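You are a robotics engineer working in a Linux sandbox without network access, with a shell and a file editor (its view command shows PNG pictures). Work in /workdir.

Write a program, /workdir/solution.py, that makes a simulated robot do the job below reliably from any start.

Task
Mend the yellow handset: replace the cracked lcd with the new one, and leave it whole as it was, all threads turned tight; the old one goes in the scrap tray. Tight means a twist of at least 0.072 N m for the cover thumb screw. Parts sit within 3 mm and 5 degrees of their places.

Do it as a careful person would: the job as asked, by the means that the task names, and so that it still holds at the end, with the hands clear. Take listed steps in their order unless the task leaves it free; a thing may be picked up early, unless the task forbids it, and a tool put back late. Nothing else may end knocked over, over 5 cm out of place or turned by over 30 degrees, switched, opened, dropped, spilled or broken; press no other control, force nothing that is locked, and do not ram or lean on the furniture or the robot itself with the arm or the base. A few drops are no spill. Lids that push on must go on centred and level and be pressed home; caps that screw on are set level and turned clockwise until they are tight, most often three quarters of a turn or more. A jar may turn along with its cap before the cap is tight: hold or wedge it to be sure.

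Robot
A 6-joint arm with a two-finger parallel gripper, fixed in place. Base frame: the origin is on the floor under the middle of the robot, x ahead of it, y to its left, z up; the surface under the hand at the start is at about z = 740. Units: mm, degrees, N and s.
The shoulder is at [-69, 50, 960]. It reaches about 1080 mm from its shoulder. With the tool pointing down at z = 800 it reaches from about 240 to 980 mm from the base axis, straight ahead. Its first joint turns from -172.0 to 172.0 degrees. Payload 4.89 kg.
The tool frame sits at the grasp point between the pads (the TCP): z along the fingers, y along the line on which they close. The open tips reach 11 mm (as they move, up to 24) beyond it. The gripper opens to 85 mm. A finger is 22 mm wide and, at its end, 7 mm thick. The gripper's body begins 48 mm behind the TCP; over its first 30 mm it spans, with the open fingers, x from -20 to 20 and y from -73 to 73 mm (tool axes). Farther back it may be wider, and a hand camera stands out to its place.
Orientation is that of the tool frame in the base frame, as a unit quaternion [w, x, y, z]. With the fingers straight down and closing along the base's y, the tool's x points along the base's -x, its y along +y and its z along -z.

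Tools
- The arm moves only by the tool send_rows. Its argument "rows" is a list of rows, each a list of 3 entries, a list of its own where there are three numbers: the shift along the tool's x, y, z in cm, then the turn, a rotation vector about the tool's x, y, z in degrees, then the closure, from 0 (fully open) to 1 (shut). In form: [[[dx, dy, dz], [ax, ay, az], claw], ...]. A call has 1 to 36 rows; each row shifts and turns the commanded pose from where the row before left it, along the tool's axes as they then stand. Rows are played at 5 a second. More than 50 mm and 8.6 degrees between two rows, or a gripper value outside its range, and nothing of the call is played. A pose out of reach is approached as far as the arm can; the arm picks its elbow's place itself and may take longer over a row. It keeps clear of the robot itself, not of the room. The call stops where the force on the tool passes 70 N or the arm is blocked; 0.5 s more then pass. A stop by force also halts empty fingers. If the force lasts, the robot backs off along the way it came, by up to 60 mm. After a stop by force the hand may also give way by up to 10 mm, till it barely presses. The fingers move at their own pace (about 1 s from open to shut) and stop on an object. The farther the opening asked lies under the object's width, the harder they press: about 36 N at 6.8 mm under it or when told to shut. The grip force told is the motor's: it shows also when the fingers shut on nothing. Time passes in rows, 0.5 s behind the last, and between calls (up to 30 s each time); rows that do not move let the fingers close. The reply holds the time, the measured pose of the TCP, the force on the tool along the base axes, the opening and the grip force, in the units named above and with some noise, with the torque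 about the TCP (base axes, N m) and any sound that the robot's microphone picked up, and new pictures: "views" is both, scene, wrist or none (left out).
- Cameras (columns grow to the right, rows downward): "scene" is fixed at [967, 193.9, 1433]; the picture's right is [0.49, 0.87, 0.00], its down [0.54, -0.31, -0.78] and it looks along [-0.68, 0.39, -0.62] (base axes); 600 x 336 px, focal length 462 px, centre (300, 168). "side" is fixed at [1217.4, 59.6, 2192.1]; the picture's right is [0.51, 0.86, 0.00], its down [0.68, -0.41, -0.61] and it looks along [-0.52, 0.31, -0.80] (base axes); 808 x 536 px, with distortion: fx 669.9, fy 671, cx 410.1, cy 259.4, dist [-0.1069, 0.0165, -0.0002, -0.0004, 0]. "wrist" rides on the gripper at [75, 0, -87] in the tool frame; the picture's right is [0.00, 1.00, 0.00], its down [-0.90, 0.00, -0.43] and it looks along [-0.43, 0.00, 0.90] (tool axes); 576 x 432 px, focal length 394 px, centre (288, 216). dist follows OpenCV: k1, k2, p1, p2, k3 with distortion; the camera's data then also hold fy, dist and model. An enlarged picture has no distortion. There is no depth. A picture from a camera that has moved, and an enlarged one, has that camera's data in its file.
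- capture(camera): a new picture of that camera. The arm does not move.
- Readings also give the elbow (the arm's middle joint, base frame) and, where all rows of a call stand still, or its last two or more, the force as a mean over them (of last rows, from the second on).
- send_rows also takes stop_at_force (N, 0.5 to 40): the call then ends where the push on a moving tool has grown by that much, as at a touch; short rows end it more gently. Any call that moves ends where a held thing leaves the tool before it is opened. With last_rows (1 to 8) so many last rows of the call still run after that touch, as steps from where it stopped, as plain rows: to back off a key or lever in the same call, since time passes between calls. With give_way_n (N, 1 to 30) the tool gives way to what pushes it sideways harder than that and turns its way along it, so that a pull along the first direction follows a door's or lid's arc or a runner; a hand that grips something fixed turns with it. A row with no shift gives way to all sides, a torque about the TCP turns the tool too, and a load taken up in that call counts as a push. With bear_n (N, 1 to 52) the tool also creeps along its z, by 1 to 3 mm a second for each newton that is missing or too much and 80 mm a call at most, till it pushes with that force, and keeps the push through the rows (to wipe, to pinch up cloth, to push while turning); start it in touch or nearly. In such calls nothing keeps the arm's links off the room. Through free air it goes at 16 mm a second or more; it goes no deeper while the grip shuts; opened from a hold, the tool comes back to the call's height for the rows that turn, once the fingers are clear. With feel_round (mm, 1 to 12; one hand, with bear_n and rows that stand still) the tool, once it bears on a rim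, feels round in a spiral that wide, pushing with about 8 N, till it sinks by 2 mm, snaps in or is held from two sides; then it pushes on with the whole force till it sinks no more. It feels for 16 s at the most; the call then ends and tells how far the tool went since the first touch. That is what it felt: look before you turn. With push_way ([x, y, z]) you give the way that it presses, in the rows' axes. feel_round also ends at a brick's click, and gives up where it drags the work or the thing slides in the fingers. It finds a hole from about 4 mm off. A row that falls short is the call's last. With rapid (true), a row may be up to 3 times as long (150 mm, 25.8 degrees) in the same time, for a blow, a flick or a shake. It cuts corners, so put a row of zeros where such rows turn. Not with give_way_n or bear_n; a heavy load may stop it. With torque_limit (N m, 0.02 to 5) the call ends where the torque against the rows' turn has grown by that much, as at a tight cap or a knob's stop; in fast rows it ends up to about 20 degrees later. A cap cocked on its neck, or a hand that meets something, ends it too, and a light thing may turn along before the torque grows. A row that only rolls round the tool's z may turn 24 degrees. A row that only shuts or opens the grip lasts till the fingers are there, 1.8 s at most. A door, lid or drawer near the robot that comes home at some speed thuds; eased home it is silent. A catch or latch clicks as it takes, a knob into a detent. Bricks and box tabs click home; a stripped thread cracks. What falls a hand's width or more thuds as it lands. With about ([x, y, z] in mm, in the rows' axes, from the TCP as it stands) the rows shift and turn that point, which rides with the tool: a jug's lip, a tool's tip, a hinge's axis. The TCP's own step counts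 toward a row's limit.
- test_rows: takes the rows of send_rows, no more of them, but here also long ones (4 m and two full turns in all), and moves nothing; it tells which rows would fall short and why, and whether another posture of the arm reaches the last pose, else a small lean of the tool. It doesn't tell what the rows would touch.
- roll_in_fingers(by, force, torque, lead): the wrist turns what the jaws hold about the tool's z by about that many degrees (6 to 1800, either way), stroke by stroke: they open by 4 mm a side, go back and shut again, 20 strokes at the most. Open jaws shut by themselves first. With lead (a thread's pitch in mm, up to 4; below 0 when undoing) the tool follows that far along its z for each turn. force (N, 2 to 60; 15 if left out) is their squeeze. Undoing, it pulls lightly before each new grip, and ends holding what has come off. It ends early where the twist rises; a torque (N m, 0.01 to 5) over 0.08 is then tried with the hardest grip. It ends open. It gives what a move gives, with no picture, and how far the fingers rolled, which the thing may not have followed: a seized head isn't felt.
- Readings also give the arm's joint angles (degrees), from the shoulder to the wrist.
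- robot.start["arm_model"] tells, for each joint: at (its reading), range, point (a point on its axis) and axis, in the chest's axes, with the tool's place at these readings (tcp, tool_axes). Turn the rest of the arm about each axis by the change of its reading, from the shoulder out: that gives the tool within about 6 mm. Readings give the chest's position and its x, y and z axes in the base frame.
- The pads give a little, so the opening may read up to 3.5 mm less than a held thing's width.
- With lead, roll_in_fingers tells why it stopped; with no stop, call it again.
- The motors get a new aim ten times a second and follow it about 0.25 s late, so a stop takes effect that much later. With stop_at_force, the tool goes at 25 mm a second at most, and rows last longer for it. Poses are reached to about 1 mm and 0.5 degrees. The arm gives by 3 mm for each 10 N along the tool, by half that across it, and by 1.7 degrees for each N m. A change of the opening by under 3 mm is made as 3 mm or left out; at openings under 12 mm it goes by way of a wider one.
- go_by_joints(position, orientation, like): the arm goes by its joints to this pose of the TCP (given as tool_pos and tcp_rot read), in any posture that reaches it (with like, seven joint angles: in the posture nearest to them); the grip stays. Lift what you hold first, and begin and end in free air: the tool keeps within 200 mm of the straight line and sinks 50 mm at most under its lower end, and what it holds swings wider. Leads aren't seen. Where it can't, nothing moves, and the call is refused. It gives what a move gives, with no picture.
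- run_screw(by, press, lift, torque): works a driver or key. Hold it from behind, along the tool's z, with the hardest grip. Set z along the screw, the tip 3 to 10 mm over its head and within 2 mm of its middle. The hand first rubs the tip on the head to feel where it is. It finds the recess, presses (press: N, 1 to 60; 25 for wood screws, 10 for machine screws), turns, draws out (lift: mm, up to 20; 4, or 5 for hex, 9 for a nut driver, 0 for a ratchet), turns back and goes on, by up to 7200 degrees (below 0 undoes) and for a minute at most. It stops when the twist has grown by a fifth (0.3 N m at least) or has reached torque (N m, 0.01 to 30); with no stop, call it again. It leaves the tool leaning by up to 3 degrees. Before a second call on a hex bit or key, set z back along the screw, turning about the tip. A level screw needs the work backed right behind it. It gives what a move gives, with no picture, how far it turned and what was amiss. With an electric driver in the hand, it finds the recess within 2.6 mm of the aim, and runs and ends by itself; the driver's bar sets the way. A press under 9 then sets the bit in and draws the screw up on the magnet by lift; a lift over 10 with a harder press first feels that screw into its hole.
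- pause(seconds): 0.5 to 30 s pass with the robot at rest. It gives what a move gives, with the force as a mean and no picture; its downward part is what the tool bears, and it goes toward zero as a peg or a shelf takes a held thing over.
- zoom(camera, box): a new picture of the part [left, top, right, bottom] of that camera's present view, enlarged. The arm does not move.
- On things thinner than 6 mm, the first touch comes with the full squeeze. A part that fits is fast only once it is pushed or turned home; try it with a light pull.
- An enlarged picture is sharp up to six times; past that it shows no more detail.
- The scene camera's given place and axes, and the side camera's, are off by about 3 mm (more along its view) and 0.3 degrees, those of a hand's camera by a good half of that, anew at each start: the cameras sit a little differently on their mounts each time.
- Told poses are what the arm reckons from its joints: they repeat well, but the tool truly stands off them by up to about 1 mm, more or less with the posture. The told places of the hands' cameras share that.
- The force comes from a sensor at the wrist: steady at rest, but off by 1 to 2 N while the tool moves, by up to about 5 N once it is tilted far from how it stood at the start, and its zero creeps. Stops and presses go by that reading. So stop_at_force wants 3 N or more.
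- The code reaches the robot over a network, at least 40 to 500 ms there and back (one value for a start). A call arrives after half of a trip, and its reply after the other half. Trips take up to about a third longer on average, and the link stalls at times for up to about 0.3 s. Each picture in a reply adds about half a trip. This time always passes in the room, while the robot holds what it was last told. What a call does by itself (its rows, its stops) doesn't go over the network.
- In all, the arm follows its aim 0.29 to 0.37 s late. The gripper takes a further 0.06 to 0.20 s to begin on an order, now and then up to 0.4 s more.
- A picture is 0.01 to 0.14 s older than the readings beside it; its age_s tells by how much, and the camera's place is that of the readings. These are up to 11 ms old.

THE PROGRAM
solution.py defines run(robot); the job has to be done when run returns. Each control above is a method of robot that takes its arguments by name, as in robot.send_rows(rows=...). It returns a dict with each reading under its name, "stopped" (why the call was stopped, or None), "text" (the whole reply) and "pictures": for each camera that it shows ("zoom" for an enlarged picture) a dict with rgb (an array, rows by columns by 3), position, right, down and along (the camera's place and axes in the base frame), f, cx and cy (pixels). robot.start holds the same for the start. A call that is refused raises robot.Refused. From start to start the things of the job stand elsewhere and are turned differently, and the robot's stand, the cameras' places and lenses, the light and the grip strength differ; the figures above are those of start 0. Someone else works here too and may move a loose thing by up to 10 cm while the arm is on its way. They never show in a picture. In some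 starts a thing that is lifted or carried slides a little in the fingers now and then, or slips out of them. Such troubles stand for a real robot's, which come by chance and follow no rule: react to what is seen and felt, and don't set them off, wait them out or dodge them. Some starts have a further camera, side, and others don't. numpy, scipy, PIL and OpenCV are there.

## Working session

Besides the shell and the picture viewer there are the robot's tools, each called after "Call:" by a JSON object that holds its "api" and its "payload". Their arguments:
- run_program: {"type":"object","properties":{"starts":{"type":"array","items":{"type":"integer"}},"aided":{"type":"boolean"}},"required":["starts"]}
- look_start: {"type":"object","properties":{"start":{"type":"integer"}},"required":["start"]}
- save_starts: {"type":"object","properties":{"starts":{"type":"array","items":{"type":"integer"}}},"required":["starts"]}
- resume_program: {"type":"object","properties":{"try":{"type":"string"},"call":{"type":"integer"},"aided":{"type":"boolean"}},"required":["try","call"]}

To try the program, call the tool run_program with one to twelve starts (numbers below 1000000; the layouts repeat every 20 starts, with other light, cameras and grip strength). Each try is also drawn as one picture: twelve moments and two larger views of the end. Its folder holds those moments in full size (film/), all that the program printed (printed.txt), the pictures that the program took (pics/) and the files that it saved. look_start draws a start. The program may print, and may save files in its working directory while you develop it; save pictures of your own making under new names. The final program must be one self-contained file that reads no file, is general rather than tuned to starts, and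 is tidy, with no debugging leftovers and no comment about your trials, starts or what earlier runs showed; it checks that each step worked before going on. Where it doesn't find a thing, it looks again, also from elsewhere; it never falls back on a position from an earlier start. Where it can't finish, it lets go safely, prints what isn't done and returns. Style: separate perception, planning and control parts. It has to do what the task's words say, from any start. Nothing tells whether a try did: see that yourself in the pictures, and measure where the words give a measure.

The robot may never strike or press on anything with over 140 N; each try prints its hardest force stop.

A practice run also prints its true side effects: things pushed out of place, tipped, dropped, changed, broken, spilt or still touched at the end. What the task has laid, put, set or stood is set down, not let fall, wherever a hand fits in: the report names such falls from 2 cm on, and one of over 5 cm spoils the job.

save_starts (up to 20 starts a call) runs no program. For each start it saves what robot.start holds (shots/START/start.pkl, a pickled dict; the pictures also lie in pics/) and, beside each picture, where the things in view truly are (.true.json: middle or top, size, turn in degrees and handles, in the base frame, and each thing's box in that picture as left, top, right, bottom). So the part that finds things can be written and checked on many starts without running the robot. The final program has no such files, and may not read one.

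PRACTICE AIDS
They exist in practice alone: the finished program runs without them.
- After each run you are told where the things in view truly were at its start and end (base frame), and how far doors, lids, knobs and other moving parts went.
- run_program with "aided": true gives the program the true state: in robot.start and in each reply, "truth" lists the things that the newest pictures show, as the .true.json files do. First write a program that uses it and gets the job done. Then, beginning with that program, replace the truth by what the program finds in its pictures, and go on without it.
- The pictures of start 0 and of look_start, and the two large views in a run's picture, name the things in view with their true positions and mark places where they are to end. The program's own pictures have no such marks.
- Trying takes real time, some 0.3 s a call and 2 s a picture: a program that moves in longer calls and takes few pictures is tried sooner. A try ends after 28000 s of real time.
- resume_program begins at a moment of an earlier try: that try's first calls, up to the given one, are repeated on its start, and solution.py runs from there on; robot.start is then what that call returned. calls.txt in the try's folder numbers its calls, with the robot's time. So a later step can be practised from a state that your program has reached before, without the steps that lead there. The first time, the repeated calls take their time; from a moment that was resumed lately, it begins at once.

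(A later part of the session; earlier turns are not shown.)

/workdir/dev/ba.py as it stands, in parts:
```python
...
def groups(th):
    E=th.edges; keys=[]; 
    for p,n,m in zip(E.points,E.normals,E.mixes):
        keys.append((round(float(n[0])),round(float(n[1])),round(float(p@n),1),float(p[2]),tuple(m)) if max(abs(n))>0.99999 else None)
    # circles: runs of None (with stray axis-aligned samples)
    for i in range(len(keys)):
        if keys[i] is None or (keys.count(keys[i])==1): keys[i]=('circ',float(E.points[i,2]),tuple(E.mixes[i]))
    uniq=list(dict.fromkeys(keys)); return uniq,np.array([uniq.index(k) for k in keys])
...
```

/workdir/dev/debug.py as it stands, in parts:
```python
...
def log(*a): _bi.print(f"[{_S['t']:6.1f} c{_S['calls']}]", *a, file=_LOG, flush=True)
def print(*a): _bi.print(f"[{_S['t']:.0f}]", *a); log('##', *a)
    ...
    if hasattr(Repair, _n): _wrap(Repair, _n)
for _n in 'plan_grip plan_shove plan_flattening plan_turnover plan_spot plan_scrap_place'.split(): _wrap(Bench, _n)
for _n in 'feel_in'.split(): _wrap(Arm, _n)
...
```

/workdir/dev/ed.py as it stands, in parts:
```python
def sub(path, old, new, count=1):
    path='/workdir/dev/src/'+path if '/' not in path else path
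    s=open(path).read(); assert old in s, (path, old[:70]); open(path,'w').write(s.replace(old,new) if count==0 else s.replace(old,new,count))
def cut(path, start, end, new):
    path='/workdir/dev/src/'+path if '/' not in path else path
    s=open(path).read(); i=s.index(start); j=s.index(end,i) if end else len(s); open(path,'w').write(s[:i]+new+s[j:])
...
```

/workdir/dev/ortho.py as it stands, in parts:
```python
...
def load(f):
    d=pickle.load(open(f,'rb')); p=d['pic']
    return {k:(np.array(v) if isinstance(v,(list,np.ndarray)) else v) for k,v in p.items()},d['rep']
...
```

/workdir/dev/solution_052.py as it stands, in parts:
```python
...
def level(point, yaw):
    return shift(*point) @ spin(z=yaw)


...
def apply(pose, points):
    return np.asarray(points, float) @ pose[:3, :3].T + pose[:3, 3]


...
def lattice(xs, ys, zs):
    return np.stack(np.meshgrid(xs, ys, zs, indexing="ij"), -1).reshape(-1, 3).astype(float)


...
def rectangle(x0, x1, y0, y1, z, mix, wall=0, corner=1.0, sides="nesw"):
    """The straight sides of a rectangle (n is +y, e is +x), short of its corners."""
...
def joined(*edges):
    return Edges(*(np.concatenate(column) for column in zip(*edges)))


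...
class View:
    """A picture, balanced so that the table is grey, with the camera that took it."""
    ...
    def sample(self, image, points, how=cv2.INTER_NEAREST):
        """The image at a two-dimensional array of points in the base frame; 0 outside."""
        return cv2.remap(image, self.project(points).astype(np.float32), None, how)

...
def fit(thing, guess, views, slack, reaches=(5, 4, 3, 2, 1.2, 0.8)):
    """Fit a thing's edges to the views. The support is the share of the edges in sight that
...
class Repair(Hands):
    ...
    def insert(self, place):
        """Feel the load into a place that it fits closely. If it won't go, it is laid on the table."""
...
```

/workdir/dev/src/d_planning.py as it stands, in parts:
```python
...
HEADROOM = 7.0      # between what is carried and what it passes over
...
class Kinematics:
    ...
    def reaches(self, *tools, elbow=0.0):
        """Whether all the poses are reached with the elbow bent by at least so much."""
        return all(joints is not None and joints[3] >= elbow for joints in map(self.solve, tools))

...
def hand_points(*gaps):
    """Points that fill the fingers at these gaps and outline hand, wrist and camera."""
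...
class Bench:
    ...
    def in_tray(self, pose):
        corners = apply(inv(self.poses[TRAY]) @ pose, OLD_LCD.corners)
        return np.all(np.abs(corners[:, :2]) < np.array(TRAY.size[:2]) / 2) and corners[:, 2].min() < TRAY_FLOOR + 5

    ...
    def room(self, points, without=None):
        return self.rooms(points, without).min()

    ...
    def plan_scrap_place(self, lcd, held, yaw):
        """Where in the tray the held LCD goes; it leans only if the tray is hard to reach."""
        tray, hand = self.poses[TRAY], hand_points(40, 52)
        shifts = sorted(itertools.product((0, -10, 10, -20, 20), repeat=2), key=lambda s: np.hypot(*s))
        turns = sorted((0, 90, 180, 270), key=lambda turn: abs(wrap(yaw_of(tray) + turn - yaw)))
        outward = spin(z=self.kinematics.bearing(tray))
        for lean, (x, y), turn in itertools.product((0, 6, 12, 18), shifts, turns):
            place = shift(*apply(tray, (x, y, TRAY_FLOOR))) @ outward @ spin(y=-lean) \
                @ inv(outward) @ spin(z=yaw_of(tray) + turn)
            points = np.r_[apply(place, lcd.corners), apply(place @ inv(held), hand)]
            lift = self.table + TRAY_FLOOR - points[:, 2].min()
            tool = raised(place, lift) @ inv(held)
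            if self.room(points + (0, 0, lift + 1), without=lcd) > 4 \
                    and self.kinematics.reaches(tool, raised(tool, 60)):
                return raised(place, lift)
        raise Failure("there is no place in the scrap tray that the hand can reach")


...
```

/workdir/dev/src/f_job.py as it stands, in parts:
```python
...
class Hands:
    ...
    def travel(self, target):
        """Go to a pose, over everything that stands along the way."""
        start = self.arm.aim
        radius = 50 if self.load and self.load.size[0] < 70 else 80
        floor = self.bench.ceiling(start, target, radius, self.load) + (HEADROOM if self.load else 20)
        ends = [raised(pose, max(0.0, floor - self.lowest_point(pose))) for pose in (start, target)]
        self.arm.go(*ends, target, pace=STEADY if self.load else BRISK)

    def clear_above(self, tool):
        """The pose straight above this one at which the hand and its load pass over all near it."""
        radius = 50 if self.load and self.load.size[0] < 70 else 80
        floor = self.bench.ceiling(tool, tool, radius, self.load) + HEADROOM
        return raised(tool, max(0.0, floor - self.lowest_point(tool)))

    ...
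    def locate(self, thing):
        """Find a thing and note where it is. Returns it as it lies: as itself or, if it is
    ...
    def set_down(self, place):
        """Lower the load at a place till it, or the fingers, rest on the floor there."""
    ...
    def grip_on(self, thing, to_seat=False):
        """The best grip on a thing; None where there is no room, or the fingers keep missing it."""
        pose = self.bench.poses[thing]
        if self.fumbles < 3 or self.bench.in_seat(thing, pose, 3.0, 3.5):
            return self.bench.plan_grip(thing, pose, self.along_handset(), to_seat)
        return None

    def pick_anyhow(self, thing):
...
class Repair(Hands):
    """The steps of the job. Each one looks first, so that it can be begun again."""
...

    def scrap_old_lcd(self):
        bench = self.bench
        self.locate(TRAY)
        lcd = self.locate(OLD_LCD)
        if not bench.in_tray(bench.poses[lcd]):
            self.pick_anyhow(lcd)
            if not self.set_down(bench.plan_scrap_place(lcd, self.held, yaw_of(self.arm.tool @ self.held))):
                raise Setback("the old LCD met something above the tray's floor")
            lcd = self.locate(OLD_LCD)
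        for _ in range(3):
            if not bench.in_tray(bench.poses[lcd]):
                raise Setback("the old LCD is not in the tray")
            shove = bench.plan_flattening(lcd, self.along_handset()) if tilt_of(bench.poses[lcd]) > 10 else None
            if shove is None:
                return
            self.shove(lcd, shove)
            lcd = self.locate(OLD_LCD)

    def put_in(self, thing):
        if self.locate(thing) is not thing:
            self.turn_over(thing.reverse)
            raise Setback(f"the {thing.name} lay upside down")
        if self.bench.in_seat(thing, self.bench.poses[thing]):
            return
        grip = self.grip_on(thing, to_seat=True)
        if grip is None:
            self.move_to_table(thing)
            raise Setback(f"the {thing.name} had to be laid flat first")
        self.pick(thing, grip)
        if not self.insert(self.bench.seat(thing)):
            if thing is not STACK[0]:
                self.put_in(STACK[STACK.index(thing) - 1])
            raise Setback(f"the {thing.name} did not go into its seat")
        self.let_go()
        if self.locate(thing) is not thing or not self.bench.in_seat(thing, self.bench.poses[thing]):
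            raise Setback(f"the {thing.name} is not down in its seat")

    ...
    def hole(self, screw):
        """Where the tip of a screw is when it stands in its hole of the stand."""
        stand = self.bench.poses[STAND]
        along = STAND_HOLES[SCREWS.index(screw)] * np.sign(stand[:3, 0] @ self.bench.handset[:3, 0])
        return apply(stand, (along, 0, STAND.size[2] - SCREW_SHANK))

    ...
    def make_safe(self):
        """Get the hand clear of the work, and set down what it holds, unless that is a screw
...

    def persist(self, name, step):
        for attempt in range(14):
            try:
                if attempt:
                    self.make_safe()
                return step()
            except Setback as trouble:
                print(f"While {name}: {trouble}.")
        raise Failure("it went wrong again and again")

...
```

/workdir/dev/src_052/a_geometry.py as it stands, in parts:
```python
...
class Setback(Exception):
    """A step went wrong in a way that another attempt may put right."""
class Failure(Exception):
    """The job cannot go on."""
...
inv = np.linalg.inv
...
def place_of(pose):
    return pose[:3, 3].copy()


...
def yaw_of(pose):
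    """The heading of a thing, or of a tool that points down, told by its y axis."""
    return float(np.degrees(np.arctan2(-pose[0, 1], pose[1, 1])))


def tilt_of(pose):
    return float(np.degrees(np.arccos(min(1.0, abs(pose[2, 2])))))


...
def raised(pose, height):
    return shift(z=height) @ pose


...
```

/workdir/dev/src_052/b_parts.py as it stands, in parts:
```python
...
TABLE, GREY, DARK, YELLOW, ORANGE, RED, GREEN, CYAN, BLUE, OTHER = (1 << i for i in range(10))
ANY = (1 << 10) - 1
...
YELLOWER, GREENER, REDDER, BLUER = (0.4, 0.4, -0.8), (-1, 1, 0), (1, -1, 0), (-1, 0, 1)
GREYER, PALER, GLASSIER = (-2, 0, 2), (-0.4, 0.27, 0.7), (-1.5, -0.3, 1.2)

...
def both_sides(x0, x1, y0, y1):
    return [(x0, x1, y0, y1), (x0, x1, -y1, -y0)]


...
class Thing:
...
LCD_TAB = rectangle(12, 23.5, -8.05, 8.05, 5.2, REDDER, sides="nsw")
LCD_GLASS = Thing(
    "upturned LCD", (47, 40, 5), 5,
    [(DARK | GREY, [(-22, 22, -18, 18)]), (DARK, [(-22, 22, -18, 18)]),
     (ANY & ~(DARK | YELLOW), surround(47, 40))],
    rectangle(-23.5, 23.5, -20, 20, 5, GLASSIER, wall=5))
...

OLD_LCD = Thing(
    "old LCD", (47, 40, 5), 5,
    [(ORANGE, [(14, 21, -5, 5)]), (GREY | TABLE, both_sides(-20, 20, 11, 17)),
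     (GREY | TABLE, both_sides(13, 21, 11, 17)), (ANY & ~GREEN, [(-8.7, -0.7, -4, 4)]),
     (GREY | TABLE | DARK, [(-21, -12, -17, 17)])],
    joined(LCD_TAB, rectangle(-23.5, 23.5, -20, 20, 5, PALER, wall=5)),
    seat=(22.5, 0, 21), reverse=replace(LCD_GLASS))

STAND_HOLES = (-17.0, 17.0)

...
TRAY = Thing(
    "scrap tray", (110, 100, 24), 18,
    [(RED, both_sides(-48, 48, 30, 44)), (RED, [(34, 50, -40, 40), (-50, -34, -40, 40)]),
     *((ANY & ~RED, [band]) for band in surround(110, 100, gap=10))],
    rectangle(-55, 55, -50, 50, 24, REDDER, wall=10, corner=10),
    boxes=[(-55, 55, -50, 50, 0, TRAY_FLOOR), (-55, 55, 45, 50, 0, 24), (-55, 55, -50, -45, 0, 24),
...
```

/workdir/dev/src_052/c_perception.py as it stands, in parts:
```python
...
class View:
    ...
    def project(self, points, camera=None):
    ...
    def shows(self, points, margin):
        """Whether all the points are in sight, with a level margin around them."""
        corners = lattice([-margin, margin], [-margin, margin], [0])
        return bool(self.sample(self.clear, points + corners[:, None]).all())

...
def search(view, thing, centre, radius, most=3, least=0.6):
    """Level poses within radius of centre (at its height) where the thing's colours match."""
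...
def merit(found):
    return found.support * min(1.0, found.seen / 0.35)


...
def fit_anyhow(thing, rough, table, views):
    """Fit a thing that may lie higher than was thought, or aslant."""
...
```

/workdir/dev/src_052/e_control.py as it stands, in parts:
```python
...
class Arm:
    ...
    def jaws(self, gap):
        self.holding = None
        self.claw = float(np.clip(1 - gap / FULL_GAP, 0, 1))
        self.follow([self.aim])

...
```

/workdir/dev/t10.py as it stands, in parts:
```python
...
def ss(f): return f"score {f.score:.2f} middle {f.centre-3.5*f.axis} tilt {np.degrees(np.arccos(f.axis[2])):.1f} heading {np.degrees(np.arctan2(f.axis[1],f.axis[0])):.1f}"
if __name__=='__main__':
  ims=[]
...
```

View /workdir/dev/a.png

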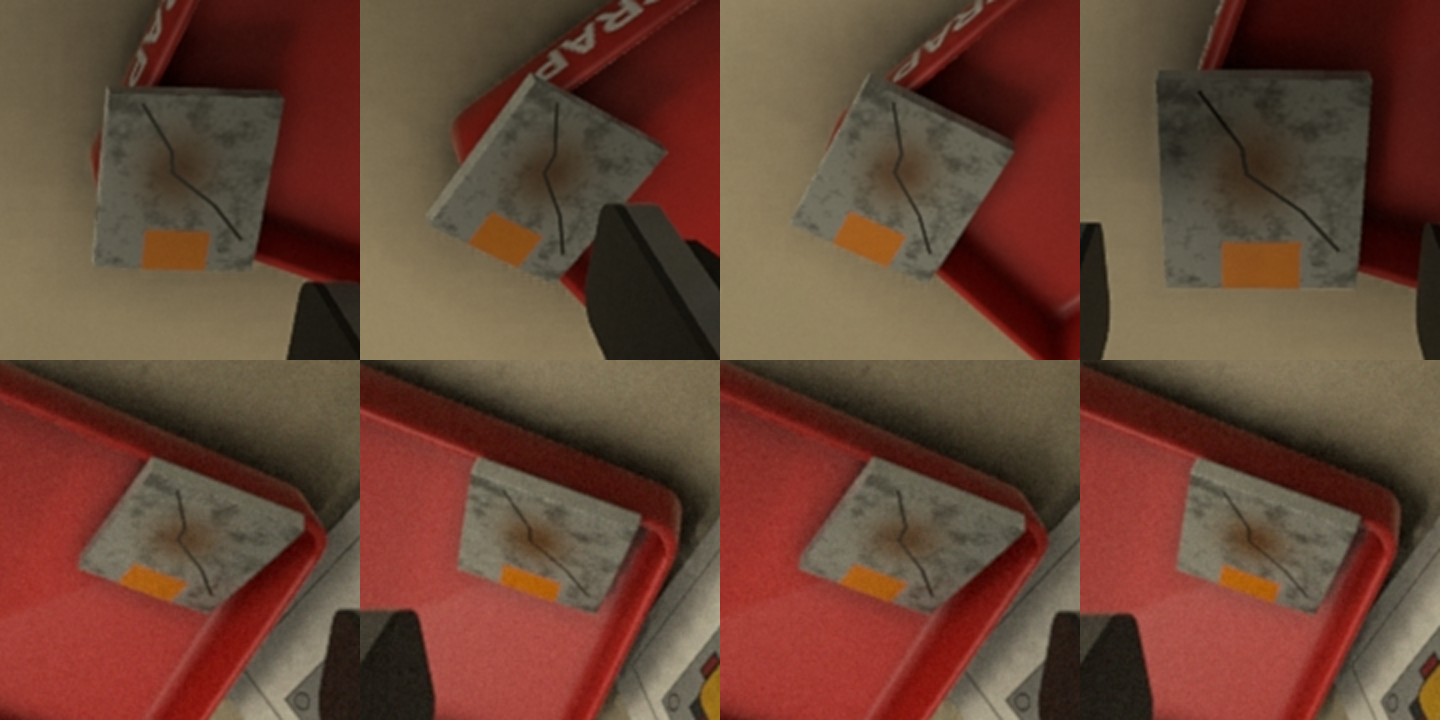

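```bash
cd /workdir && sed -n 1,97p dev/src/c_perception.py; for r in $(ls runs | cut -c1-3 | sort -u); do n=$(ls runs/${r}_*/v*.pkl 2>/dev/null | wc -l); [ $n -gt 0 ] && echo -n "$r:$n "; done; nproc; python - <<'P'
import pickle
d=pickle.load(open('/workdir/runs/053_start108/v217.pkl','rb'))
print(d.keys()); print([t for t in d['truth'] if 'lcd' in t['name']])
P
```

```text
# ======================================================================================
# Perception
# ======================================================================================

Fit = namedtuple("Fit", "pose support seen")

# How far a fit may stray from its first guess: three shifts, three turns in the thing's frame.
SAME_PLANE = (20, 20, 0.02, 0.01, 0.01, 20)
LEVEL = (20, 20, 4, 0.3, 0.3, 20)
ANY_POSE = (20, 20, 20, 30, 30, 20)


def chroma(rgb):
    logs = np.log(rgb + 8.0)
    return logs[..., [0, 2]] - logs[..., [1]]


def table_tint(rgb):
    """The table's colour, as ratios to green, in a picture that shows much of it."""
    soft = cv2.blur(rgb, (5, 5))[::3, ::3].reshape(-1, 3).astype(np.float32)
    tints = chroma(soft[soft[:, 1] > 50])
    tint = np.array([0.08, -0.21])
    for radius in (0.12, 0.1, 0.07, 0.05, 0.04):
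        near = np.linalg.norm(tints - tint, axis=1) < radius
        if near.any():
            tint = np.median(tints[near], axis=0)
    return tint


def camera_pose(picture):
    pose = shift(*picture["position"])
    axes = np.array([picture["right"], picture["down"], picture["along"]], float).T
    pose[:3, :3] = Rotation.from_matrix(axes).as_matrix()
    return pose


class View:
    """A picture, balanced so that the table is grey, with the camera that took it."""

    def __init__(self, picture, pose, tint):
        self.pose, self.tint = pose, tint
        self.tool = None    # for the hand's camera: where the tool was
        self.focal = np.array([picture["f"], picture.get("fy") or picture["f"]])
        self.centre = np.array([picture["cx"], picture["cy"]]) - 0.5
        dist = picture.get("dist")
        self.radial = (0, 0, 0) if dist is None else (dist[0], dist[1], dist[4])
        gains = np.exp(-np.array([tint[0], 0, tint[1]]))
        balanced = (picture["rgb"] + 8.0) * gains - 8.0
        self.rgb = cv2.GaussianBlur(balanced.clip(0).astype(np.float32), (0, 0), 0.8)
        self.clear = np.zeros(self.rgb.shape[:2], np.uint8)
        self.clear[2:-2, 2:-2] = 1

    def project(self, points, camera=None):
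        camera = self.pose if camera is None else camera
        local = (points - camera[:3, 3]) @ camera[:3, :3]
        flat = local[..., :2] / np.maximum(local[..., 2:], 1.0)
        r2 = np.minimum((flat ** 2).sum(-1, keepdims=True), 1.5)
        k1, k2, k3 = self.radial
        pixels = flat * (1 + r2 * (k1 + r2 * (k2 + r2 * k3))) * self.focal + self.centre
        return pixels.clip(-3000, 3000)

    def shows(self, points, margin):
        """Whether all the points are in sight, with a level margin around them."""
        corners = lattice([-margin, margin], [-margin, margin], [0])
        return bool(self.sample(self.clear, points + corners[:, None]).all())

    def hide_fingers(self, gap):
        sections = finger_sections(gap)
        for side in (1, -1):
            rings = [lattice([-half - 1, half + 1], [side * (inner - 1.5), side * (outer + 3)], [z + 1])
                     for z, half, inner, outer in sections]
            for lower, upper in zip(rings, rings[1:]):
                pixels = self.project(apply(self.tool, np.r_[lower, upper]))
                cv2.fillConvexPoly(self.clear, cv2.convexHull(pixels.round().astype(np.int32)), 0)

    def sample(self, image, points, how=cv2.INTER_NEAREST):
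        """The image at a two-dimensional array of points in the base frame; 0 outside."""
        return cv2.remap(image, self.project(points).astype(np.float32), None, how)

    @cached_property
    def colours(self):
        """The colour class of each pixel; 0 where the picture is hidden."""
        a, b = np.moveaxis(chroma(self.rgb), -1, 0)
        light = self.rgb[..., 1]
        tan = (np.hypot(a, b) < 0.085) & (self.clear > 0) & (light > 35)
        table = np.median(light[tan]) if tan.mean() > 0.02 else np.median(light)
        rules = [(self.clear == 0, 0),
                 ((a > 0.55) | ((a > 0.3) & (b > 0.05)), RED),
                 ((b < -0.3) & (a > -0.15) & (a < 0.27) & (a < -0.4 * b), YELLOW),
                 ((a > 0.1) & (b < 0.05), ORANGE),
                 ((a < -0.18) & (b < 0.07), GREEN),
                 ((b > 0.38) & (a + b > -0.1), BLUE),
                 (a < -0.28, CYAN),
                 (tan & (light > 0.4 * table), TABLE),
                 (light < 0.55 * table, DARK),
                 ((b - a > 0.1) & (b < 0.38), GREY)]
        return np.select(*zip(*rules), OTHER).astype(np.uint16)
026:904 027:7 028:7 029:20 030:219 032:199 033:124 034:326 035:331 036:365 037:944 038:36 039:1082 040:1602 041:6 042:32 043:13 044:16 045:9 046:13 047:7 048:9 049:89 050:922 051:902 053:2441 2
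dict_keys(['pic', 'truth', 'pose', 'tint', 'clear', 'gap', 'tool', 'mount', 'point', 'places', 'screws', 'known', 'true_screws', 'handset', 'poses', 'load'])
[{'name': 'new lcd', 'centre': [220.0, 385.0, 742.0], 'size': [47.0, 40.0, 5.0], 'yaw': 0.0, 'tilt': 0, 'foot_top_z': [740.0, 745.0]}, {'name': 'cracked lcd', 'centre': [578.0, 673.0, 757.0], 'size': [47.0, 40.0, 5.0], 'yaw': 7.0, 'tilt': 27, 'foot_top_z': [744.0, 771.0]}]
```

```bash
cd /workdir && cat > dev/lcdset.py <<'P'
# collect close wrist views of the old LCD with its true pose
import pickle, glob, sys, numpy as np
sys.path.insert(0,'/workdir/dev')
import solution_052 as s
out=[]
for f in sorted(glob.glob('/workdir/runs/0[345]*_start*/v*.pkl')):
    try: d=pickle.load(open(f,'rb'))
    except Exception: continue
    if not d.get('truth') or d.get('point') is not None or d.get('tool') is None or d.get('load'): continue
    t=next((t for t in d['truth'] if t['name']=='cracked lcd'),None)
    if t is None: continue
    c=np.array(t['centre']); cam=d['pose']
    loc=(c-cam[:3,3])@cam[:3,:3]
    if not 90<loc[2]<260 or abs(loc[0]/loc[2])>0.4 or abs(loc[1]/loc[2])>0.3: continue
    tr=next((x for x in d['truth'] if x['name']=='scrap tray'),None)
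    intray=tr is not None and np.linalg.norm(c[:2]-tr['centre'][:2])<75
    kind='tilt' if t['tilt']>3 else 'pocket' if abs(c[2]-764)<1.1 and not intray else 'rim' if intray and c[2]>760 else 'tray' if intray and c[2]>744 else 'table' if c[2]<744 else 'other'
    out.append((f,kind,t,intray))
pickle.dump(out,open('/tmp/lcdset.pkl','wb'))
import collections
print(collections.Counter(k for _,k,_,_ in out))
print(collections.Counter((f.split('/')[3]) for f,k,_,_ in out if k in('table','other')))
P
time python dev/lcdset.py
```

```text
Counter({'tray': 1315, 'tilt': 294, 'pocket': 217, 'rim': 212, 'other': 8, 'table': 6})
Counter({'040_start103': 8, '039_start106': 6})
real	0m39.497s
user	0m8.282s
sys	0m5.458s
```

```bash
cd /workdir && cat > dev/lcdev.py <<'P'
import pickle, sys, numpy as np, collections
sys.path.insert(0,'/workdir/dev')
import solution_052 as s
from dataclasses import replace
S=pickle.load(open('/tmp/lcdset.pkl','rb'))
rng=np.random.default_rng(0)
def load(f):
    d=pickle.load(open(f,'rb')); v=s.View(d['pic'],d['pose'],d['tint']); v.tool=d['tool']
    v.clear=np.unpackbits(d['clear'])[:v.clear.size].reshape(v.clear.shape); return v,d
if __name__=='__main__':
    mixes={'PALER':s.PALER,'m1':(-0.7,0.27,1.0),'m2':(-1.0,0.2,1.2),'m3':(-1.4,0.1,1.6),'GREYER':s.GREYER}
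    things={k:replace(s.OLD_LCD,edges=s.joined(s.LCD_TAB,s.rectangle(-23.5,23.5,-20,20,5,m,wall=5))) for k,m in mixes.items()}
    for kind in ('pocket','tray','rim','table','other'):
        items=[x for x in S if x[1]==kind]; rng.shuffle(items); R=collections.defaultdict(list)
        for f,_,t,_ in items[:150]:
            v,d=load(f); pose=s.level(np.array(t['centre'])-(0,0,2.3),t['yaw'])
            tab=v.sample(v.colours,s.apply(pose,s.lattice([15,18,21],[-4,0,4],[5]))[None])
            if np.mean(tab==s.ORANGE)<0.3 and np.mean(tab==s.RED)<0.3: R['notab'].append(1); continue
            for k,th in things.items():
                r=s.fit(th,pose,[v],(20,20,1,.3,.3,20)); R[k].append(r.support)
        print(kind,len(items),'notab',len(R.pop('notab',[])))
        for k,x in R.items(): print('  ',k,np.percentile(x,[0,5,25,50]).round(2))
P
time python dev/lcdev.py
```

```text
pocket 217 notab 2
   PALER [0.28 0.9  0.95 0.98]
   m1 [0.38 0.86 0.88 0.96]
   m2 [0.32 0.85 0.86 0.9 ]
   m3 [0.31 0.86 0.86 0.88]
   GREYER [0.32 0.84 0.86 0.86]
tray 1315 notab 0
   PALER [0.83 0.88 0.97 1.  ]
   m1 [0.85 0.88 0.92 1.  ]
   m2 [0.82 0.87 0.89 0.97]
   m3 [0.82 0.86 0.89 0.92]
   GREYER [0.79 0.86 0.88 0.9 ]
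rim 212 notab 0
   PALER [0.43 0.48 0.62 0.71]
   m1 [0.43 0.54 0.65 0.76]
   m2 [0.51 0.6  0.7  0.8 ]
   m3 [0.59 0.65 0.74 0.82]
   GREYER [0.58 0.68 0.82 0.86]
table 6 notab 0
   PALER [0.77 0.78 0.8  0.81]
   m1 [0.79 0.79 0.81 0.82]
   m2 [0.82 0.82 0.82 0.84]
   m3 [0.82 0.82 0.84 0.86]
   GREYER [0.68 0.68 0.7  0.83]
other 8 notab 0
   PALER [0.81 0.85 0.93 0.95]
   m1 [0.75 0.79 0.89 0.9 ]
   m2 [0.72 0.77 0.86 0.88]
   m3 [0.73 0.77 0.86 0.88]
   GREYER [0.71 0.75 0.85 0.88]
real	1m45.912s
user	1m39.274s
sys	0m1.633s
```

```bash
cd /workdir && cat > dev/lcdcol.py <<'P'
import sys; sys.path.insert(0,'/workdir/dev')
from lcdev import *
import cv2
pal={0:(0,0,0),s.TABLE:(200,180,140),s.GREY:(130,130,150),s.DARK:(40,40,40),s.YELLOW:(255,255,0),s.ORANGE:(255,140,0),s.RED:(200,0,0),s.GREEN:(0,200,0),s.CYAN:(0,220,220),s.BLUE:(0,0,255),s.OTHER:(255,0,255)}
tiles=[]
for run,n,pt in (('053_start104','v049',(580,588,766)),('053_start104','v055',(580,588,766)),('053_start108','v217',(578,673,757)),('053_start108','v218',(578,673,757))):
    v,d=load(f'/workdir/runs/{run}/{n}.pkl'); c=v.project(np.array([pt],float))[0].astype(int)
    im=np.zeros(v.rgb.shape,np.uint8)
    for k,col in pal.items(): im[v.colours==k]=col
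    im=cv2.copyMakeBorder(im,100,100,100,100,0)
    tiles.append(cv2.resize(im[c[1]+10:c[1]+190,c[0]+10:c[0]+190],(300,300),interpolation=cv2.INTER_NEAREST))
    print(run,n,v.tint)
cv2.imwrite('/workdir/dev/a.png',np.hstack(tiles)[...,::-1])
P
python dev/lcdcol.py
```

```text
053_start104 v049 [ 0.10092592 -0.27484465]
053_start104 v055 [ 0.10092592 -0.27484465]
053_start108 v217 [ 0.09592009 -0.27407646]
053_start108 v218 [ 0.09592009 -0.27407646]
```

View /workdir/dev/a.png

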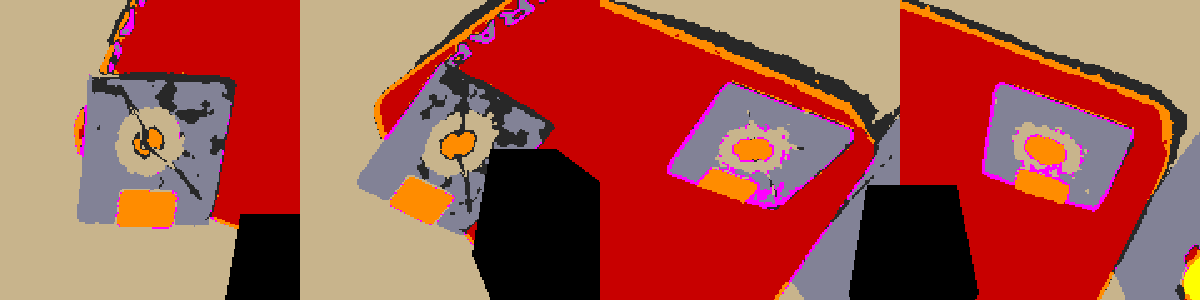

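```bash
cd /workdir && cat > dev/lcdst.py <<'P'
import sys; sys.path.insert(0,'/workdir/dev')
from lcdev import *
names=dict(TABLE=s.TABLE,GREY=s.GREY,DARK=s.DARK,ORANGE=s.ORANGE,RED=s.RED,OTHER=s.OTHER,YELLOW=s.YELLOW)
regs={'sides':np.r_[s.lattice(np.arange(-20,21,2),[11,13,15,17,-11,-13,-15,-17],[5])],'tab':s.lattice([14,16,18,21],[-5,-2,0,2,5],[5]),'spot':s.lattice([-6,-4,-2,0],[-2,0,2],[5]),'end':s.lattice([-21,-18,-15],np.arange(-17,18,2),[5])}
for kind in ('pocket','tray','rim','table','other'):
    items=[x for x in S if x[1]==kind]; rng.shuffle(items); R=collections.defaultdict(list)
    for f,_,t,_ in items[:220]:
        v,d=load(f); pose=s.level(np.array(t['centre'])-(0,0,2.3),t['yaw'])
        c={k:v.sample(v.colours,s.apply(pose,p)[None]) for k,p in regs.items()}
        if any((x==0).mean()>0.05 for x in c.values()): continue
        if np.mean(c['tab']==s.ORANGE)<0.5: print('   tab',f.split('/',3)[3],{n:round(float(np.mean(c['tab']==b)),2) for n,b in names.items() if np.mean(c['tab']==b)>0.1}); continue
        for k,x in c.items():
            for n,b in names.items(): R[k,n].append(np.mean(x==b))
    print(kind,len(R['tab','RED']))
    for k in regs: print('  ',k,' '.join(f"{n}:{np.percentile(R[k,n],[0,50,95,100]).round(2)}" for n in names if R[k,n] and max(R[k,n])>0.1))
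P
time python dev/lcdst.py 2>&1 | cut -c1-260 | tail -50
```

```text
   tab 040_start108/v063.pkl {'ORANGE': 0.35}
   tab 040_start108/v062.pkl {'ORANGE': 0.4}
   tab 040_start107/v055.pkl {'YELLOW': 0.15}
   tab 040_start108/v064.pkl {'ORANGE': 0.35}
pocket 205
   sides GREY:[0.53 0.99 1.   1.  ] DARK:[0.   0.01 0.1  0.43]
   tab ORANGE:[0.75 1.   1.   1.  ] OTHER:[0.   0.   0.   0.25]
   spot TABLE:[0.   0.   0.25 0.5 ] GREY:[0.  0.5 1.  1. ] DARK:[0.   0.   0.17 0.25] ORANGE:[0.   0.   0.92 1.  ] OTHER:[0.   0.   0.58 0.75]
   end TABLE:[0.   0.   0.13 0.15] GREY:[0.13 0.98 1.   1.  ] DARK:[0.   0.   0.25 0.8 ]
tray 219
   sides GREY:[0.32 0.97 1.   1.  ] DARK:[0.   0.02 0.24 0.64]
   tab ORANGE:[0.95 1.   1.   1.  ]
   spot TABLE:[0.   0.   0.25 0.5 ] GREY:[0. 0. 1. 1.] DARK:[0.   0.   0.42 0.58] ORANGE:[0.   0.42 0.92 1.  ] OTHER:[0.   0.   0.67 0.83]
   end TABLE:[0.   0.02 0.15 0.24] GREY:[0.   0.89 1.   1.  ] DARK:[0.   0.04 0.56 0.96] RED:[0.   0.   0.   0.33]
rim 187
   sides GREY:[0.34 0.98 1.   1.  ] DARK:[0.   0.01 0.3  0.63]
   tab ORANGE:[1. 1. 1. 1.]
   spot TABLE:[0.   0.   0.33 0.5 ] GREY:[0. 0. 1. 1.] DARK:[0.   0.   0.33 0.5 ] ORANGE:[0.   0.58 0.97 1.  ] OTHER:[0.   0.   0.67 1.  ]
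   end TABLE:[0.   0.02 0.13 0.17] GREY:[0.   0.89 1.   1.  ] DARK:[0.   0.   0.7  0.98]
table 6
   sides GREY:[0.85 0.91 0.99 1.  ] DARK:[0.   0.06 0.11 0.12]
   tab ORANGE:[1. 1. 1. 1.]
   spot TABLE:[0.   0.08 0.15 0.17] GREY:[0.  0.  0.9 1. ] DARK:[0.   0.   0.17 0.17] ORANGE:[0.   0.67 0.9  0.92] OTHER:[0.   0.04 0.33 0.42]
   end TABLE:[0.   0.09 0.17 0.19] GREY:[0.76 0.86 1.   1.  ]
other 8
   sides GREY:[0.62 0.83 0.95 0.96] DARK:[0.01 0.13 0.31 0.31]
   tab ORANGE:[1. 1. 1. 1.]
   spot TABLE:[0.   0.08 0.5  0.58] DARK:[0.   0.08 0.22 0.25] ORANGE:[0.42 0.88 0.97 1.  ]
   end TABLE:[0.06 0.1  0.14 0.15] GREY:[0.39 0.69 0.9  0.91] DARK:[0.02 0.21 0.45 0.48]
real	0m37.163s
user	0m26.542s
sys	0m2.739s
```

```bash
cd /workdir && cat > dev/lcdme.py <<'P'
import sys, time; sys.path.insert(0,'/workdir/dev')
from lcdev import *
import re
G,T,D,O=s.GREY,s.TABLE,s.DARK,s.ORANGE
def outline(mix):
    e=s.rectangle(-23.5,23.5,-20,20,5,mix,wall=5)
    e.mixes[(e.points[:,0]>23)&(np.abs(e.points[:,1])<8)]=s.PALER
    return e
newp=[(O,[(14,21,-5,5)]),(G,s.both_sides(-20,20,11,17)),(G|D,s.both_sides(13,21,11,17)),(s.ANY&~s.GREEN,[(-8.7,-0.7,-4,4)]),(G|D,[(-21,-12,-17,17)])]
V={'old':s.OLD_LCD,
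   'p':replace(s.OLD_LCD,patches=newp),
   'pm':replace(s.OLD_LCD,patches=newp,edges=s.joined(s.LCD_TAB,s.rectangle(-23.5,23.5,-20,20,5,(-1.4,0.1,1.6),wall=5))),
   'pg':replace(s.OLD_LCD,patches=newp,edges=s.joined(s.LCD_TAB,s.rectangle(-23.5,23.5,-20,20,5,s.GREYER,wall=5))),
   }
idx={f:(k,t) for f,k,t,_ in S}; groups=collections.defaultdict(list)
for f,k,t,_ in S:
    n=int(f[-7:-4]) if f[-8]=='v' else None
    if n is None: continue
    g=f[:-7]+f'{n+1:03d}.pkl'
    if g in idx and idx[g][1]['centre']==t['centre']: groups[k,f.split('/')[3],tuple(t['centre'])].append((f,g,t))
pairs=collections.defaultdict(list)
for (k,run,c),L in groups.items():
    good=[]
    for f,g,t in L:
        a,b=(pickle.load(open(x,'rb'))['tool'] for x in (f,g))
        if abs(np.linalg.norm(a[:3,3]-b[:3,3])-80)<3: good.append((f,g,t))
        if len(good)>=(3 if k in('tilt','rim','table','other') else 1): break
    pairs[k]+=good
def measure(thing,guess,views,table):
    for rough in [p for v in views for p in s.search(v,thing,s.place_of(guess),130,least=0.4)][:4]:
        r=s.fit_anyhow(thing,rough,table,views)
        if r is not None: return r
for name in sys.argv[2].split(','):
    th=V[name]; s.LCDS=(th,s.NEW_LCD)
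    for k in sys.argv[1].split(','):
        out=[]; t0=time.time()
        for f,g,t in pairs[k][:int(sys.argv[3])]:
            (v1,d),(v2,_)=load(f),load(g); table=d['handset'][2,3]
            r=measure(th,s.level((*t['centre'][:2],table),t['yaw']),[v1,v2],table)
            if r is None: out.append('--'); continue
            e=np.linalg.norm(s.apply(r.pose,(0,0,2.5))-t['centre'])
            out.append(f"{100*s.merit(r):.0f}" + ('' if e<3 and abs(s.tilt_of(r.pose)-t['tilt'])<6 else f'!{e:.0f}'))
        print(name,k,len(pairs[k]),f'{time.time()-t0:.0f}s',' '.join(out),flush=True)
P
export OMP_NUM_THREADS=1 OPENBLAS_NUM_THREADS=1
(timeout 560 python dev/lcdme.py tilt,rim,table old 45 > /tmp/a.txt 2>&1 &  timeout 560 python dev/lcdme.py tilt,rim,table pm 45 > /tmp/b.txt 2>&1; wait); cat /tmp/a.txt /tmp/b.txt
```

```text
old tilt 76 493s 80 71 68 81 -- -- -- -- 68 -- -- -- -- 70 80 83 83 71 85 -- -- -- 70 97 85 98 94 98 93 98 -- 81 75 -- -- 79 -- -- -- 97 86 88 97 97 95
pm tilt 76 167s 74 82 81 73 -- -- 76 80 84 70 75 70 -- 80 80 82 81 91 92 -- 78 76 82 87 81 90 90 92 90 91 84 84 88 81 83 85 87 93 92 91 84 81 89 89 90
pm rim 27 85s 76 84 84 79 85 81 81 85 81 79 85 86 89 75 81 81 73 80 79 72 81 87 94 93 83 78 74
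pm table 2 2s 90 84
```

```bash
cd /workdir && export OMP_NUM_THREADS=1 OPENBLAS_NUM_THREADS=1
sed -i "s/if r is None: out.append('--'); continue/if r is None: out.append('--'+f.split('\/',3)[3][:-4]); continue/" dev/lcdme.py
(timeout 560 python dev/lcdme.py pocket,tray,other,tilt pm 76 > /tmp/a.txt 2>&1 &  timeout 560 python dev/lcdme.py pocket,other,tilt,rim pg 76 > /tmp/b.txt 2>&1; wait); cat /tmp/a.txt /tmp/b.txt
```

```text
pm pocket 64 125s 87 87 89 75 88 89 87 87 87 87 86 87 90 88 88 87 71 87 87 87 86 88 88 87 87 --040_start108/v062 88 87 87 88 86 87 87 87 87 87 87 87 89 87 87 87 87 87 87 87 87 88 87 87 87 88 87 87 88 87 88 86 87 87 87 87 87 87
pm tray 199 118s 94 92 94 88 96 93 94 94 92 92 95 93 79 94 92 95 94 93 93 93 95 95 94 95 93 93 92 94 94 94 93 94 93 94 93 95 94 77 94 93 94 92 94 94 89 93 84 94 95 95 93 94 100 97 100 93 100 100 100 99 99 100 99 95 97 100 94 88 93 89 100 99 100 94 96 96
pm other 2 7s 76 88
pm tilt 76 200s 74 82 81 73 --039_start110/v077 --039_start110/v079 76 80 84 70 75 70 --040_start106/v108 80 80 82 81 91 92 --040_start111/v094 78 76 82 87 81 90 90 92 90 91 84 84 88 81 83 85 87 93 92 91 84 81 89 89 90 86 88 77 81 80 86 84 85 87 88 82 95 95 86 90 96 88 100 89 86 86 89 86 85 87 87 85 88 87 90 86
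pg pocket 64 130s 86 86 86 70 86 86 86 86 86 86 86 86 89 86 86 86 71 86 86 86 86 86 86 86 86 --040_start108/v062 86 86 86 86 85 86 86 86 86 85 86 86 88 86 86 86 86 86 86 86 86 85 86 86 86 86 86 86 86 86 87 85 86 86 86 86 86 86
pg other 2 9s 77 85
pg tilt 76 269s 74 85 90 72 --039_start110/v077 --039_start110/v079 79 81 88 73 83 80 --040_start106/v108 85 79 81 79 97 93 --040_start111/v094 79 80 87 87 79 90 88 90 89 90 87 87 88 91 85 87 89 92 91 91 80 86 88 88 90 86 88 75 80 78 86 83 85 87 87 81 95 92 90 85 89 86 87 89 86 86 86 85 84 86 88 84 87 88 90 85
pg rim 27 51s 79 85 87 78 86 88 81 86 84 81 90 85 90 78 83 83 76 85 85 79 84 89 91 92 79 77 75
```

```bash
cd /workdir && md5sum solution.py dev/solution_052.py && diff -rq dev/src dev/src_052; python - <<'P'
import sys; sys.path.insert(0,'/workdir/dev')
from lcdev import *
import cv2
idx={f:t for f,k,t,_ in S}; tiles=[]
for n in ('039_start110/v077','039_start110/v079','040_start106/v108','040_start111/v094','040_start108/v062'):
    f=f'/workdir/runs/{n}.pkl'; v,d=load(f); t=idx[f]; print(n,t['centre'],t['tilt'])
    c=v.project(np.array([t['centre']],float))[0].astype(int)
    im=cv2.copyMakeBorder(np.array(d['pic']['rgb']),100,100,100,100,0)
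    tiles.append(cv2.resize(im[c[1]+10:c[1]+190,c[0]+10:c[0]+190],(280,280),interpolation=cv2.INTER_CUBIC))
cv2.imwrite('/workdir/dev/b.png',np.hstack(tiles)[...,::-1])
P
```

```text
1f4b434146849817846ba1fd6544ba0a  solution.py
33ad1863249e711129ca7486ef607fbf  dev/solution_052.py
Files dev/src/d_planning.py and dev/src_052/d_planning.py differ
Files dev/src/f_job.py and dev/src_052/f_job.py differ
039_start110/v077 [506.0, 616.0, 742.0] 180
039_start110/v079 [506.0, 616.0, 742.0] 180
040_start106/v108 [678.0, 661.0, 746.0] 180
040_start111/v094 [587.0, 586.0, 742.0] 180
040_start108/v062 [362.0, 505.0, 764.0] 0
```

View /workdir/dev/b.png

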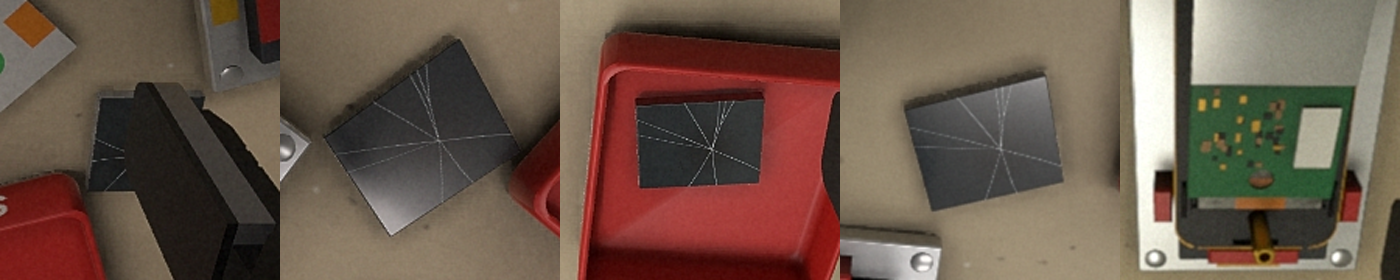

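```bash
cd /workdir && cp dev/src_052/d_planning.py dev/src_052/f_job.py dev/src/ && python - <<'P'
exec(open('/workdir/dev/ed.py').read())
sub(B,'''GREYER, PALER, GLASSIER = (-2, 0, 2), (-0.4, 0.27, 0.7), (-1.5, -0.3, 1.2)''',
      '''GREYER, STEELIER, PALER, GLASSIER = (-2, 0, 2), (-1.4, 0.1, 1.6), (-0.4, 0.27, 0.7), (-1.5, -0.3, 1.2)''')
cut(B,'''OLD_LCD = Thing(''','''STAND_HOLES''','''OLD_LCD = Thing(
    "old LCD", (47, 40, 5), 5,
    [(ORANGE, [(14, 21, -5, 5)]), (GREY, both_sides(-20, 20, 11, 17)),
     (GREY | DARK, both_sides(13, 21, 11, 17)), (ANY & ~GREEN, [(-8.7, -0.7, -4, 4)]),
     (GREY | DARK, [(-21, -12, -17, 17)])],
    joined(LCD_TAB, rectangle(-23.5, 23.5, -20, 20, 5, STEELIER, wall=5)),
    seat=(22.5, 0, 21), reverse=replace(LCD_GLASS))

''')
sub(D,'''raise Failure("there is no place in the scrap tray that the hand can reach")''',
      '''raise Setback("with this grip the hand reaches no place in the scrap tray")''')
cut(F,'''    def scrap_old_lcd(self):''','''    def put_in(self, thing):''','''    def scrapped(self, lcd):
        """Whether the old LCD is in the tray: flat, or leaning where the fingers cannot get at it."""
        pose = self.bench.poses[lcd]
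        return self.bench.in_tray(pose) and (tilt_of(pose) < 10 or self.grip_on(lcd) is None)

    def scrap_old_lcd(self):
        self.locate(TRAY)
        lcd = self.locate(OLD_LCD)
        if self.scrapped(lcd):
            return
        self.pick_anyhow(lcd)
        if not self.set_down(self.bench.plan_scrap_place(lcd, self.held, yaw_of(self.arm.tool @ self.held))):
            raise Setback("the old LCD met something above the tray's floor")
        if not self.scrapped(self.locate(OLD_LCD)):
            raise Setback("the old LCD does not lie in the tray")

''')
sub(F,'''    def persist(self, name, step):
        for attempt''','''    def persist(self, name, step):
        self.fumbles = 0
        for attempt''')
sub('/workdir/dev/debug.py',"plan_grip plan_shove plan_flattening plan_turnover","plan_grip plan_shove plan_turnover")
P
diff -r dev/src_052 dev/src | grep -v pycache
cat > dev/x_rim.py <<'P'

# injected drops of the old LCD at the tray's rim
_rng = np.random.default_rng(); _NR = globals().get('_NR', 4)
def _rim(self):
    b, arm = self.bench, self.arm
    for i in range(_NR):
        if _S['t'] > 800: break
        def again():
            self.locate(TRAY); lcd = self.locate(OLD_LCD)
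            if self.grip_on(lcd) is None: return False
            self.pick_anyhow(lcd)
            for _ in range(200):
                a = _rng.uniform(0, 2 * np.pi); u = np.array([np.cos(a), np.sin(a)]); u /= np.abs(u).max()
                xy = u * (np.array([52.5, 47.5]) + (_rng.uniform(0, 35) if i < 1 else _rng.uniform(-12, 6)))
                place = level(apply(b.poses[TRAY], (*xy, 24 + HEADROOM)), yaw_of(arm.tool @ self.held) + _rng.uniform(-45, 45))
                tool = self.clear_above(place @ inv(self.held))
                if self.kinematics.reaches(tool, raised(tool, 40)) and b.room(apply(tool, hand_points(60)), without=lcd) > 3: break
            self.travel(tool)
            log('=== INJECT', 'rim', xy.round())
            arm.jaws(arm.holding + 5); self.make_safe(); return True
        if not self.persist('test', again): break
        self.persist('scrap', self.scrap_old_lcd)
        t = _S['truth'].get('cracked lcd'); tr = _S['truth'].get('scrap tray')
        log('=== RESULT', t and (np.array(t['centre']) - tr['centre']).round(), t and t.get('tilt'), tr['centre'], tr['yaw'])
_steps2 = Repair.steps
def _steps3(self):
    for s in _steps2(self):
        if s[0] == 'scrapping the old LCD':
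            yield s[0], (lambda: _rim(self))
            return
        yield s
Repair.steps = _steps3
def print(*a):
    log('##', *a)
    if not a[0].startswith('While'): _bi.print(f"[{_S['t']:.0f}]", a[0].replace('The handset is mended.', 'test over'))
P
sh dev/build.sh dev/debug.py dev/x_rim.py
```

```text
diff -r dev/src_052/b_parts.py dev/src/b_parts.py
12c12
< GREYER, PALER, GLASSIER = (-2, 0, 2), (-0.4, 0.27, 0.7), (-1.5, -0.3, 1.2)
---
> GREYER, STEELIER, PALER, GLASSIER = (-2, 0, 2), (-1.4, 0.1, 1.6), (-0.4, 0.27, 0.7), (-1.5, -0.3, 1.2)
141,144c141,144
<     [(ORANGE, [(14, 21, -5, 5)]), (GREY | TABLE, both_sides(-20, 20, 11, 17)),
<      (GREY | TABLE, both_sides(13, 21, 11, 17)), (ANY & ~GREEN, [(-8.7, -0.7, -4, 4)]),
<      (GREY | TABLE | DARK, [(-21, -12, -17, 17)])],
<     joined(LCD_TAB, rectangle(-23.5, 23.5, -20, 20, 5, PALER, wall=5)),
---
>     [(ORANGE, [(14, 21, -5, 5)]), (GREY, both_sides(-20, 20, 11, 17)),
>      (GREY | DARK, both_sides(13, 21, 11, 17)), (ANY & ~GREEN, [(-8.7, -0.7, -4, 4)]),
>      (GREY | DARK, [(-21, -12, -17, 17)])],
>     joined(LCD_TAB, rectangle(-23.5, 23.5, -20, 20, 5, STEELIER, wall=5)),
diff -r dev/src_052/d_planning.py dev/src/d_planning.py
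447c447
<         raise Failure("there is no place in the scrap tray that the hand can reach")
---
>         raise Setback("with this grip the hand reaches no place in the scrap tray")
diff -r dev/src_052/f_job.py dev/src/f_job.py
388a389,393
>     def scrapped(self, lcd):
>         """Whether the old LCD is in the tray: flat, or leaning where the fingers cannot get at it."""
>         pose = self.bench.poses[lcd]
>         return self.bench.in_tray(pose) and (tilt_of(pose) < 10 or self.grip_on(lcd) is None)
> 
392c397
<         if self.bench.in_tray(self.bench.poses[lcd]):
---
>         if self.scrapped(lcd):
397,398c402,403
<         if not self.bench.in_tray(self.bench.poses[self.locate(OLD_LCD)]):
<             raise Setback("the old LCD is not in the tray")
---
>         if not self.scrapped(self.locate(OLD_LCD)):
>             raise Setback("the old LCD does not lie in the tray")
680a686
>         self.fumbles = 0
2271 solution.py
```

```bash
cd /workdir && export OMP_NUM_THREADS=1 OPENBLAS_NUM_THREADS=1 && cat > dev/lcdhi.py <<'P'
import sys, glob; sys.path.insert(0,'/workdir/dev')
from lcdev import *
G,T,D,O=s.GREY,s.TABLE,s.DARK,s.ORANGE
newp=[(O,[(14,21,-5,5)]),(G,s.both_sides(-20,20,11,17)),(G|D,s.both_sides(13,21,11,17)),(s.ANY&~s.GREEN,[(-8.7,-0.7,-4,4)]),(G|D,[(-21,-12,-17,17)])]
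new=replace(s.OLD_LCD,patches=newp); seen=collections.Counter(); rows=[]
for f in sorted(glob.glob('/workdir/runs/0[345]*_start*/v*.pkl')):
    try: d=pickle.load(open(f,'rb'))
    except Exception: continue
    if not d.get('truth') or d.get('point') is not None or d.get('tool') is None or d.get('handset') is None: continue
    t=next((t for t in d['truth'] if t['name']=='cracked lcd'),None)
    if t is None or t['tilt']>90 or abs(t['centre'][2]-764)<1.1: continue
    c=np.array(t['centre']); cam=d['pose']; loc=(c-cam[:3,3])@cam[:3,:3]
    if loc[2]<290 or abs(loc[0]/loc[2])>0.62 or abs(loc[1]/loc[2])>0.45: continue
    key=f.split('/')[3]
    if seen[key]>=3: continue
    v,d=load(f)
    if not v.shows(c[None],25): continue
    seen[key]+=1; out=[]
    for th in (s.OLD_LCD,new):
        ps=s.search(v,th,np.array([*c[:2],d['handset'][2,3]]),300)
        out.append((next((i for i,p in enumerate(ps) if np.linalg.norm(p[:2,3]-c[:2])<30),'-'),len(ps)))
    rows.append(out); print(f.split('/',3)[3],int(loc[2]),c[2],t['tilt'],out,flush=True)
    if len(rows)>=40: break
P
timeout 400 python dev/lcdhi.py
```

```text
037_start104/v057.pkl 296 746.0 0 [('-', 3), ('-', 3)]
037_start104/v071.pkl 317 746.0 0 [(2, 3), ('-', 3)]
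037_start104/v078.pkl 320 746.0 0 [('-', 3), (0, 2)]
040_start100/v115.pkl 296 746.0 0 [('-', 3), ('-', 3)]
040_start100/v153.pkl 318 746.0 0 [('-', 3), ('-', 3)]
040_start100/v170.pkl 322 746.0 0 [('-', 3), ('-', 2)]
040_start110/v111.pkl 298 746.0 0 [(1, 3), (2, 3)]
042_start107/v127.pkl 295 746.0 0 [('-', 3), ('-', 3)]
053_start105/v256.pkl 359 766.0 0 [('-', 3), (0, 3)]
053_start108/v252.pkl 319 757.0 27 [('-', 3), ('-', 3)]
053_start108/v362.pkl 296 757.0 27 [('-', 3), ('-', 3)]
053_start108/v372.pkl 297 757.0 27 [('-', 3), ('-', 3)]
```

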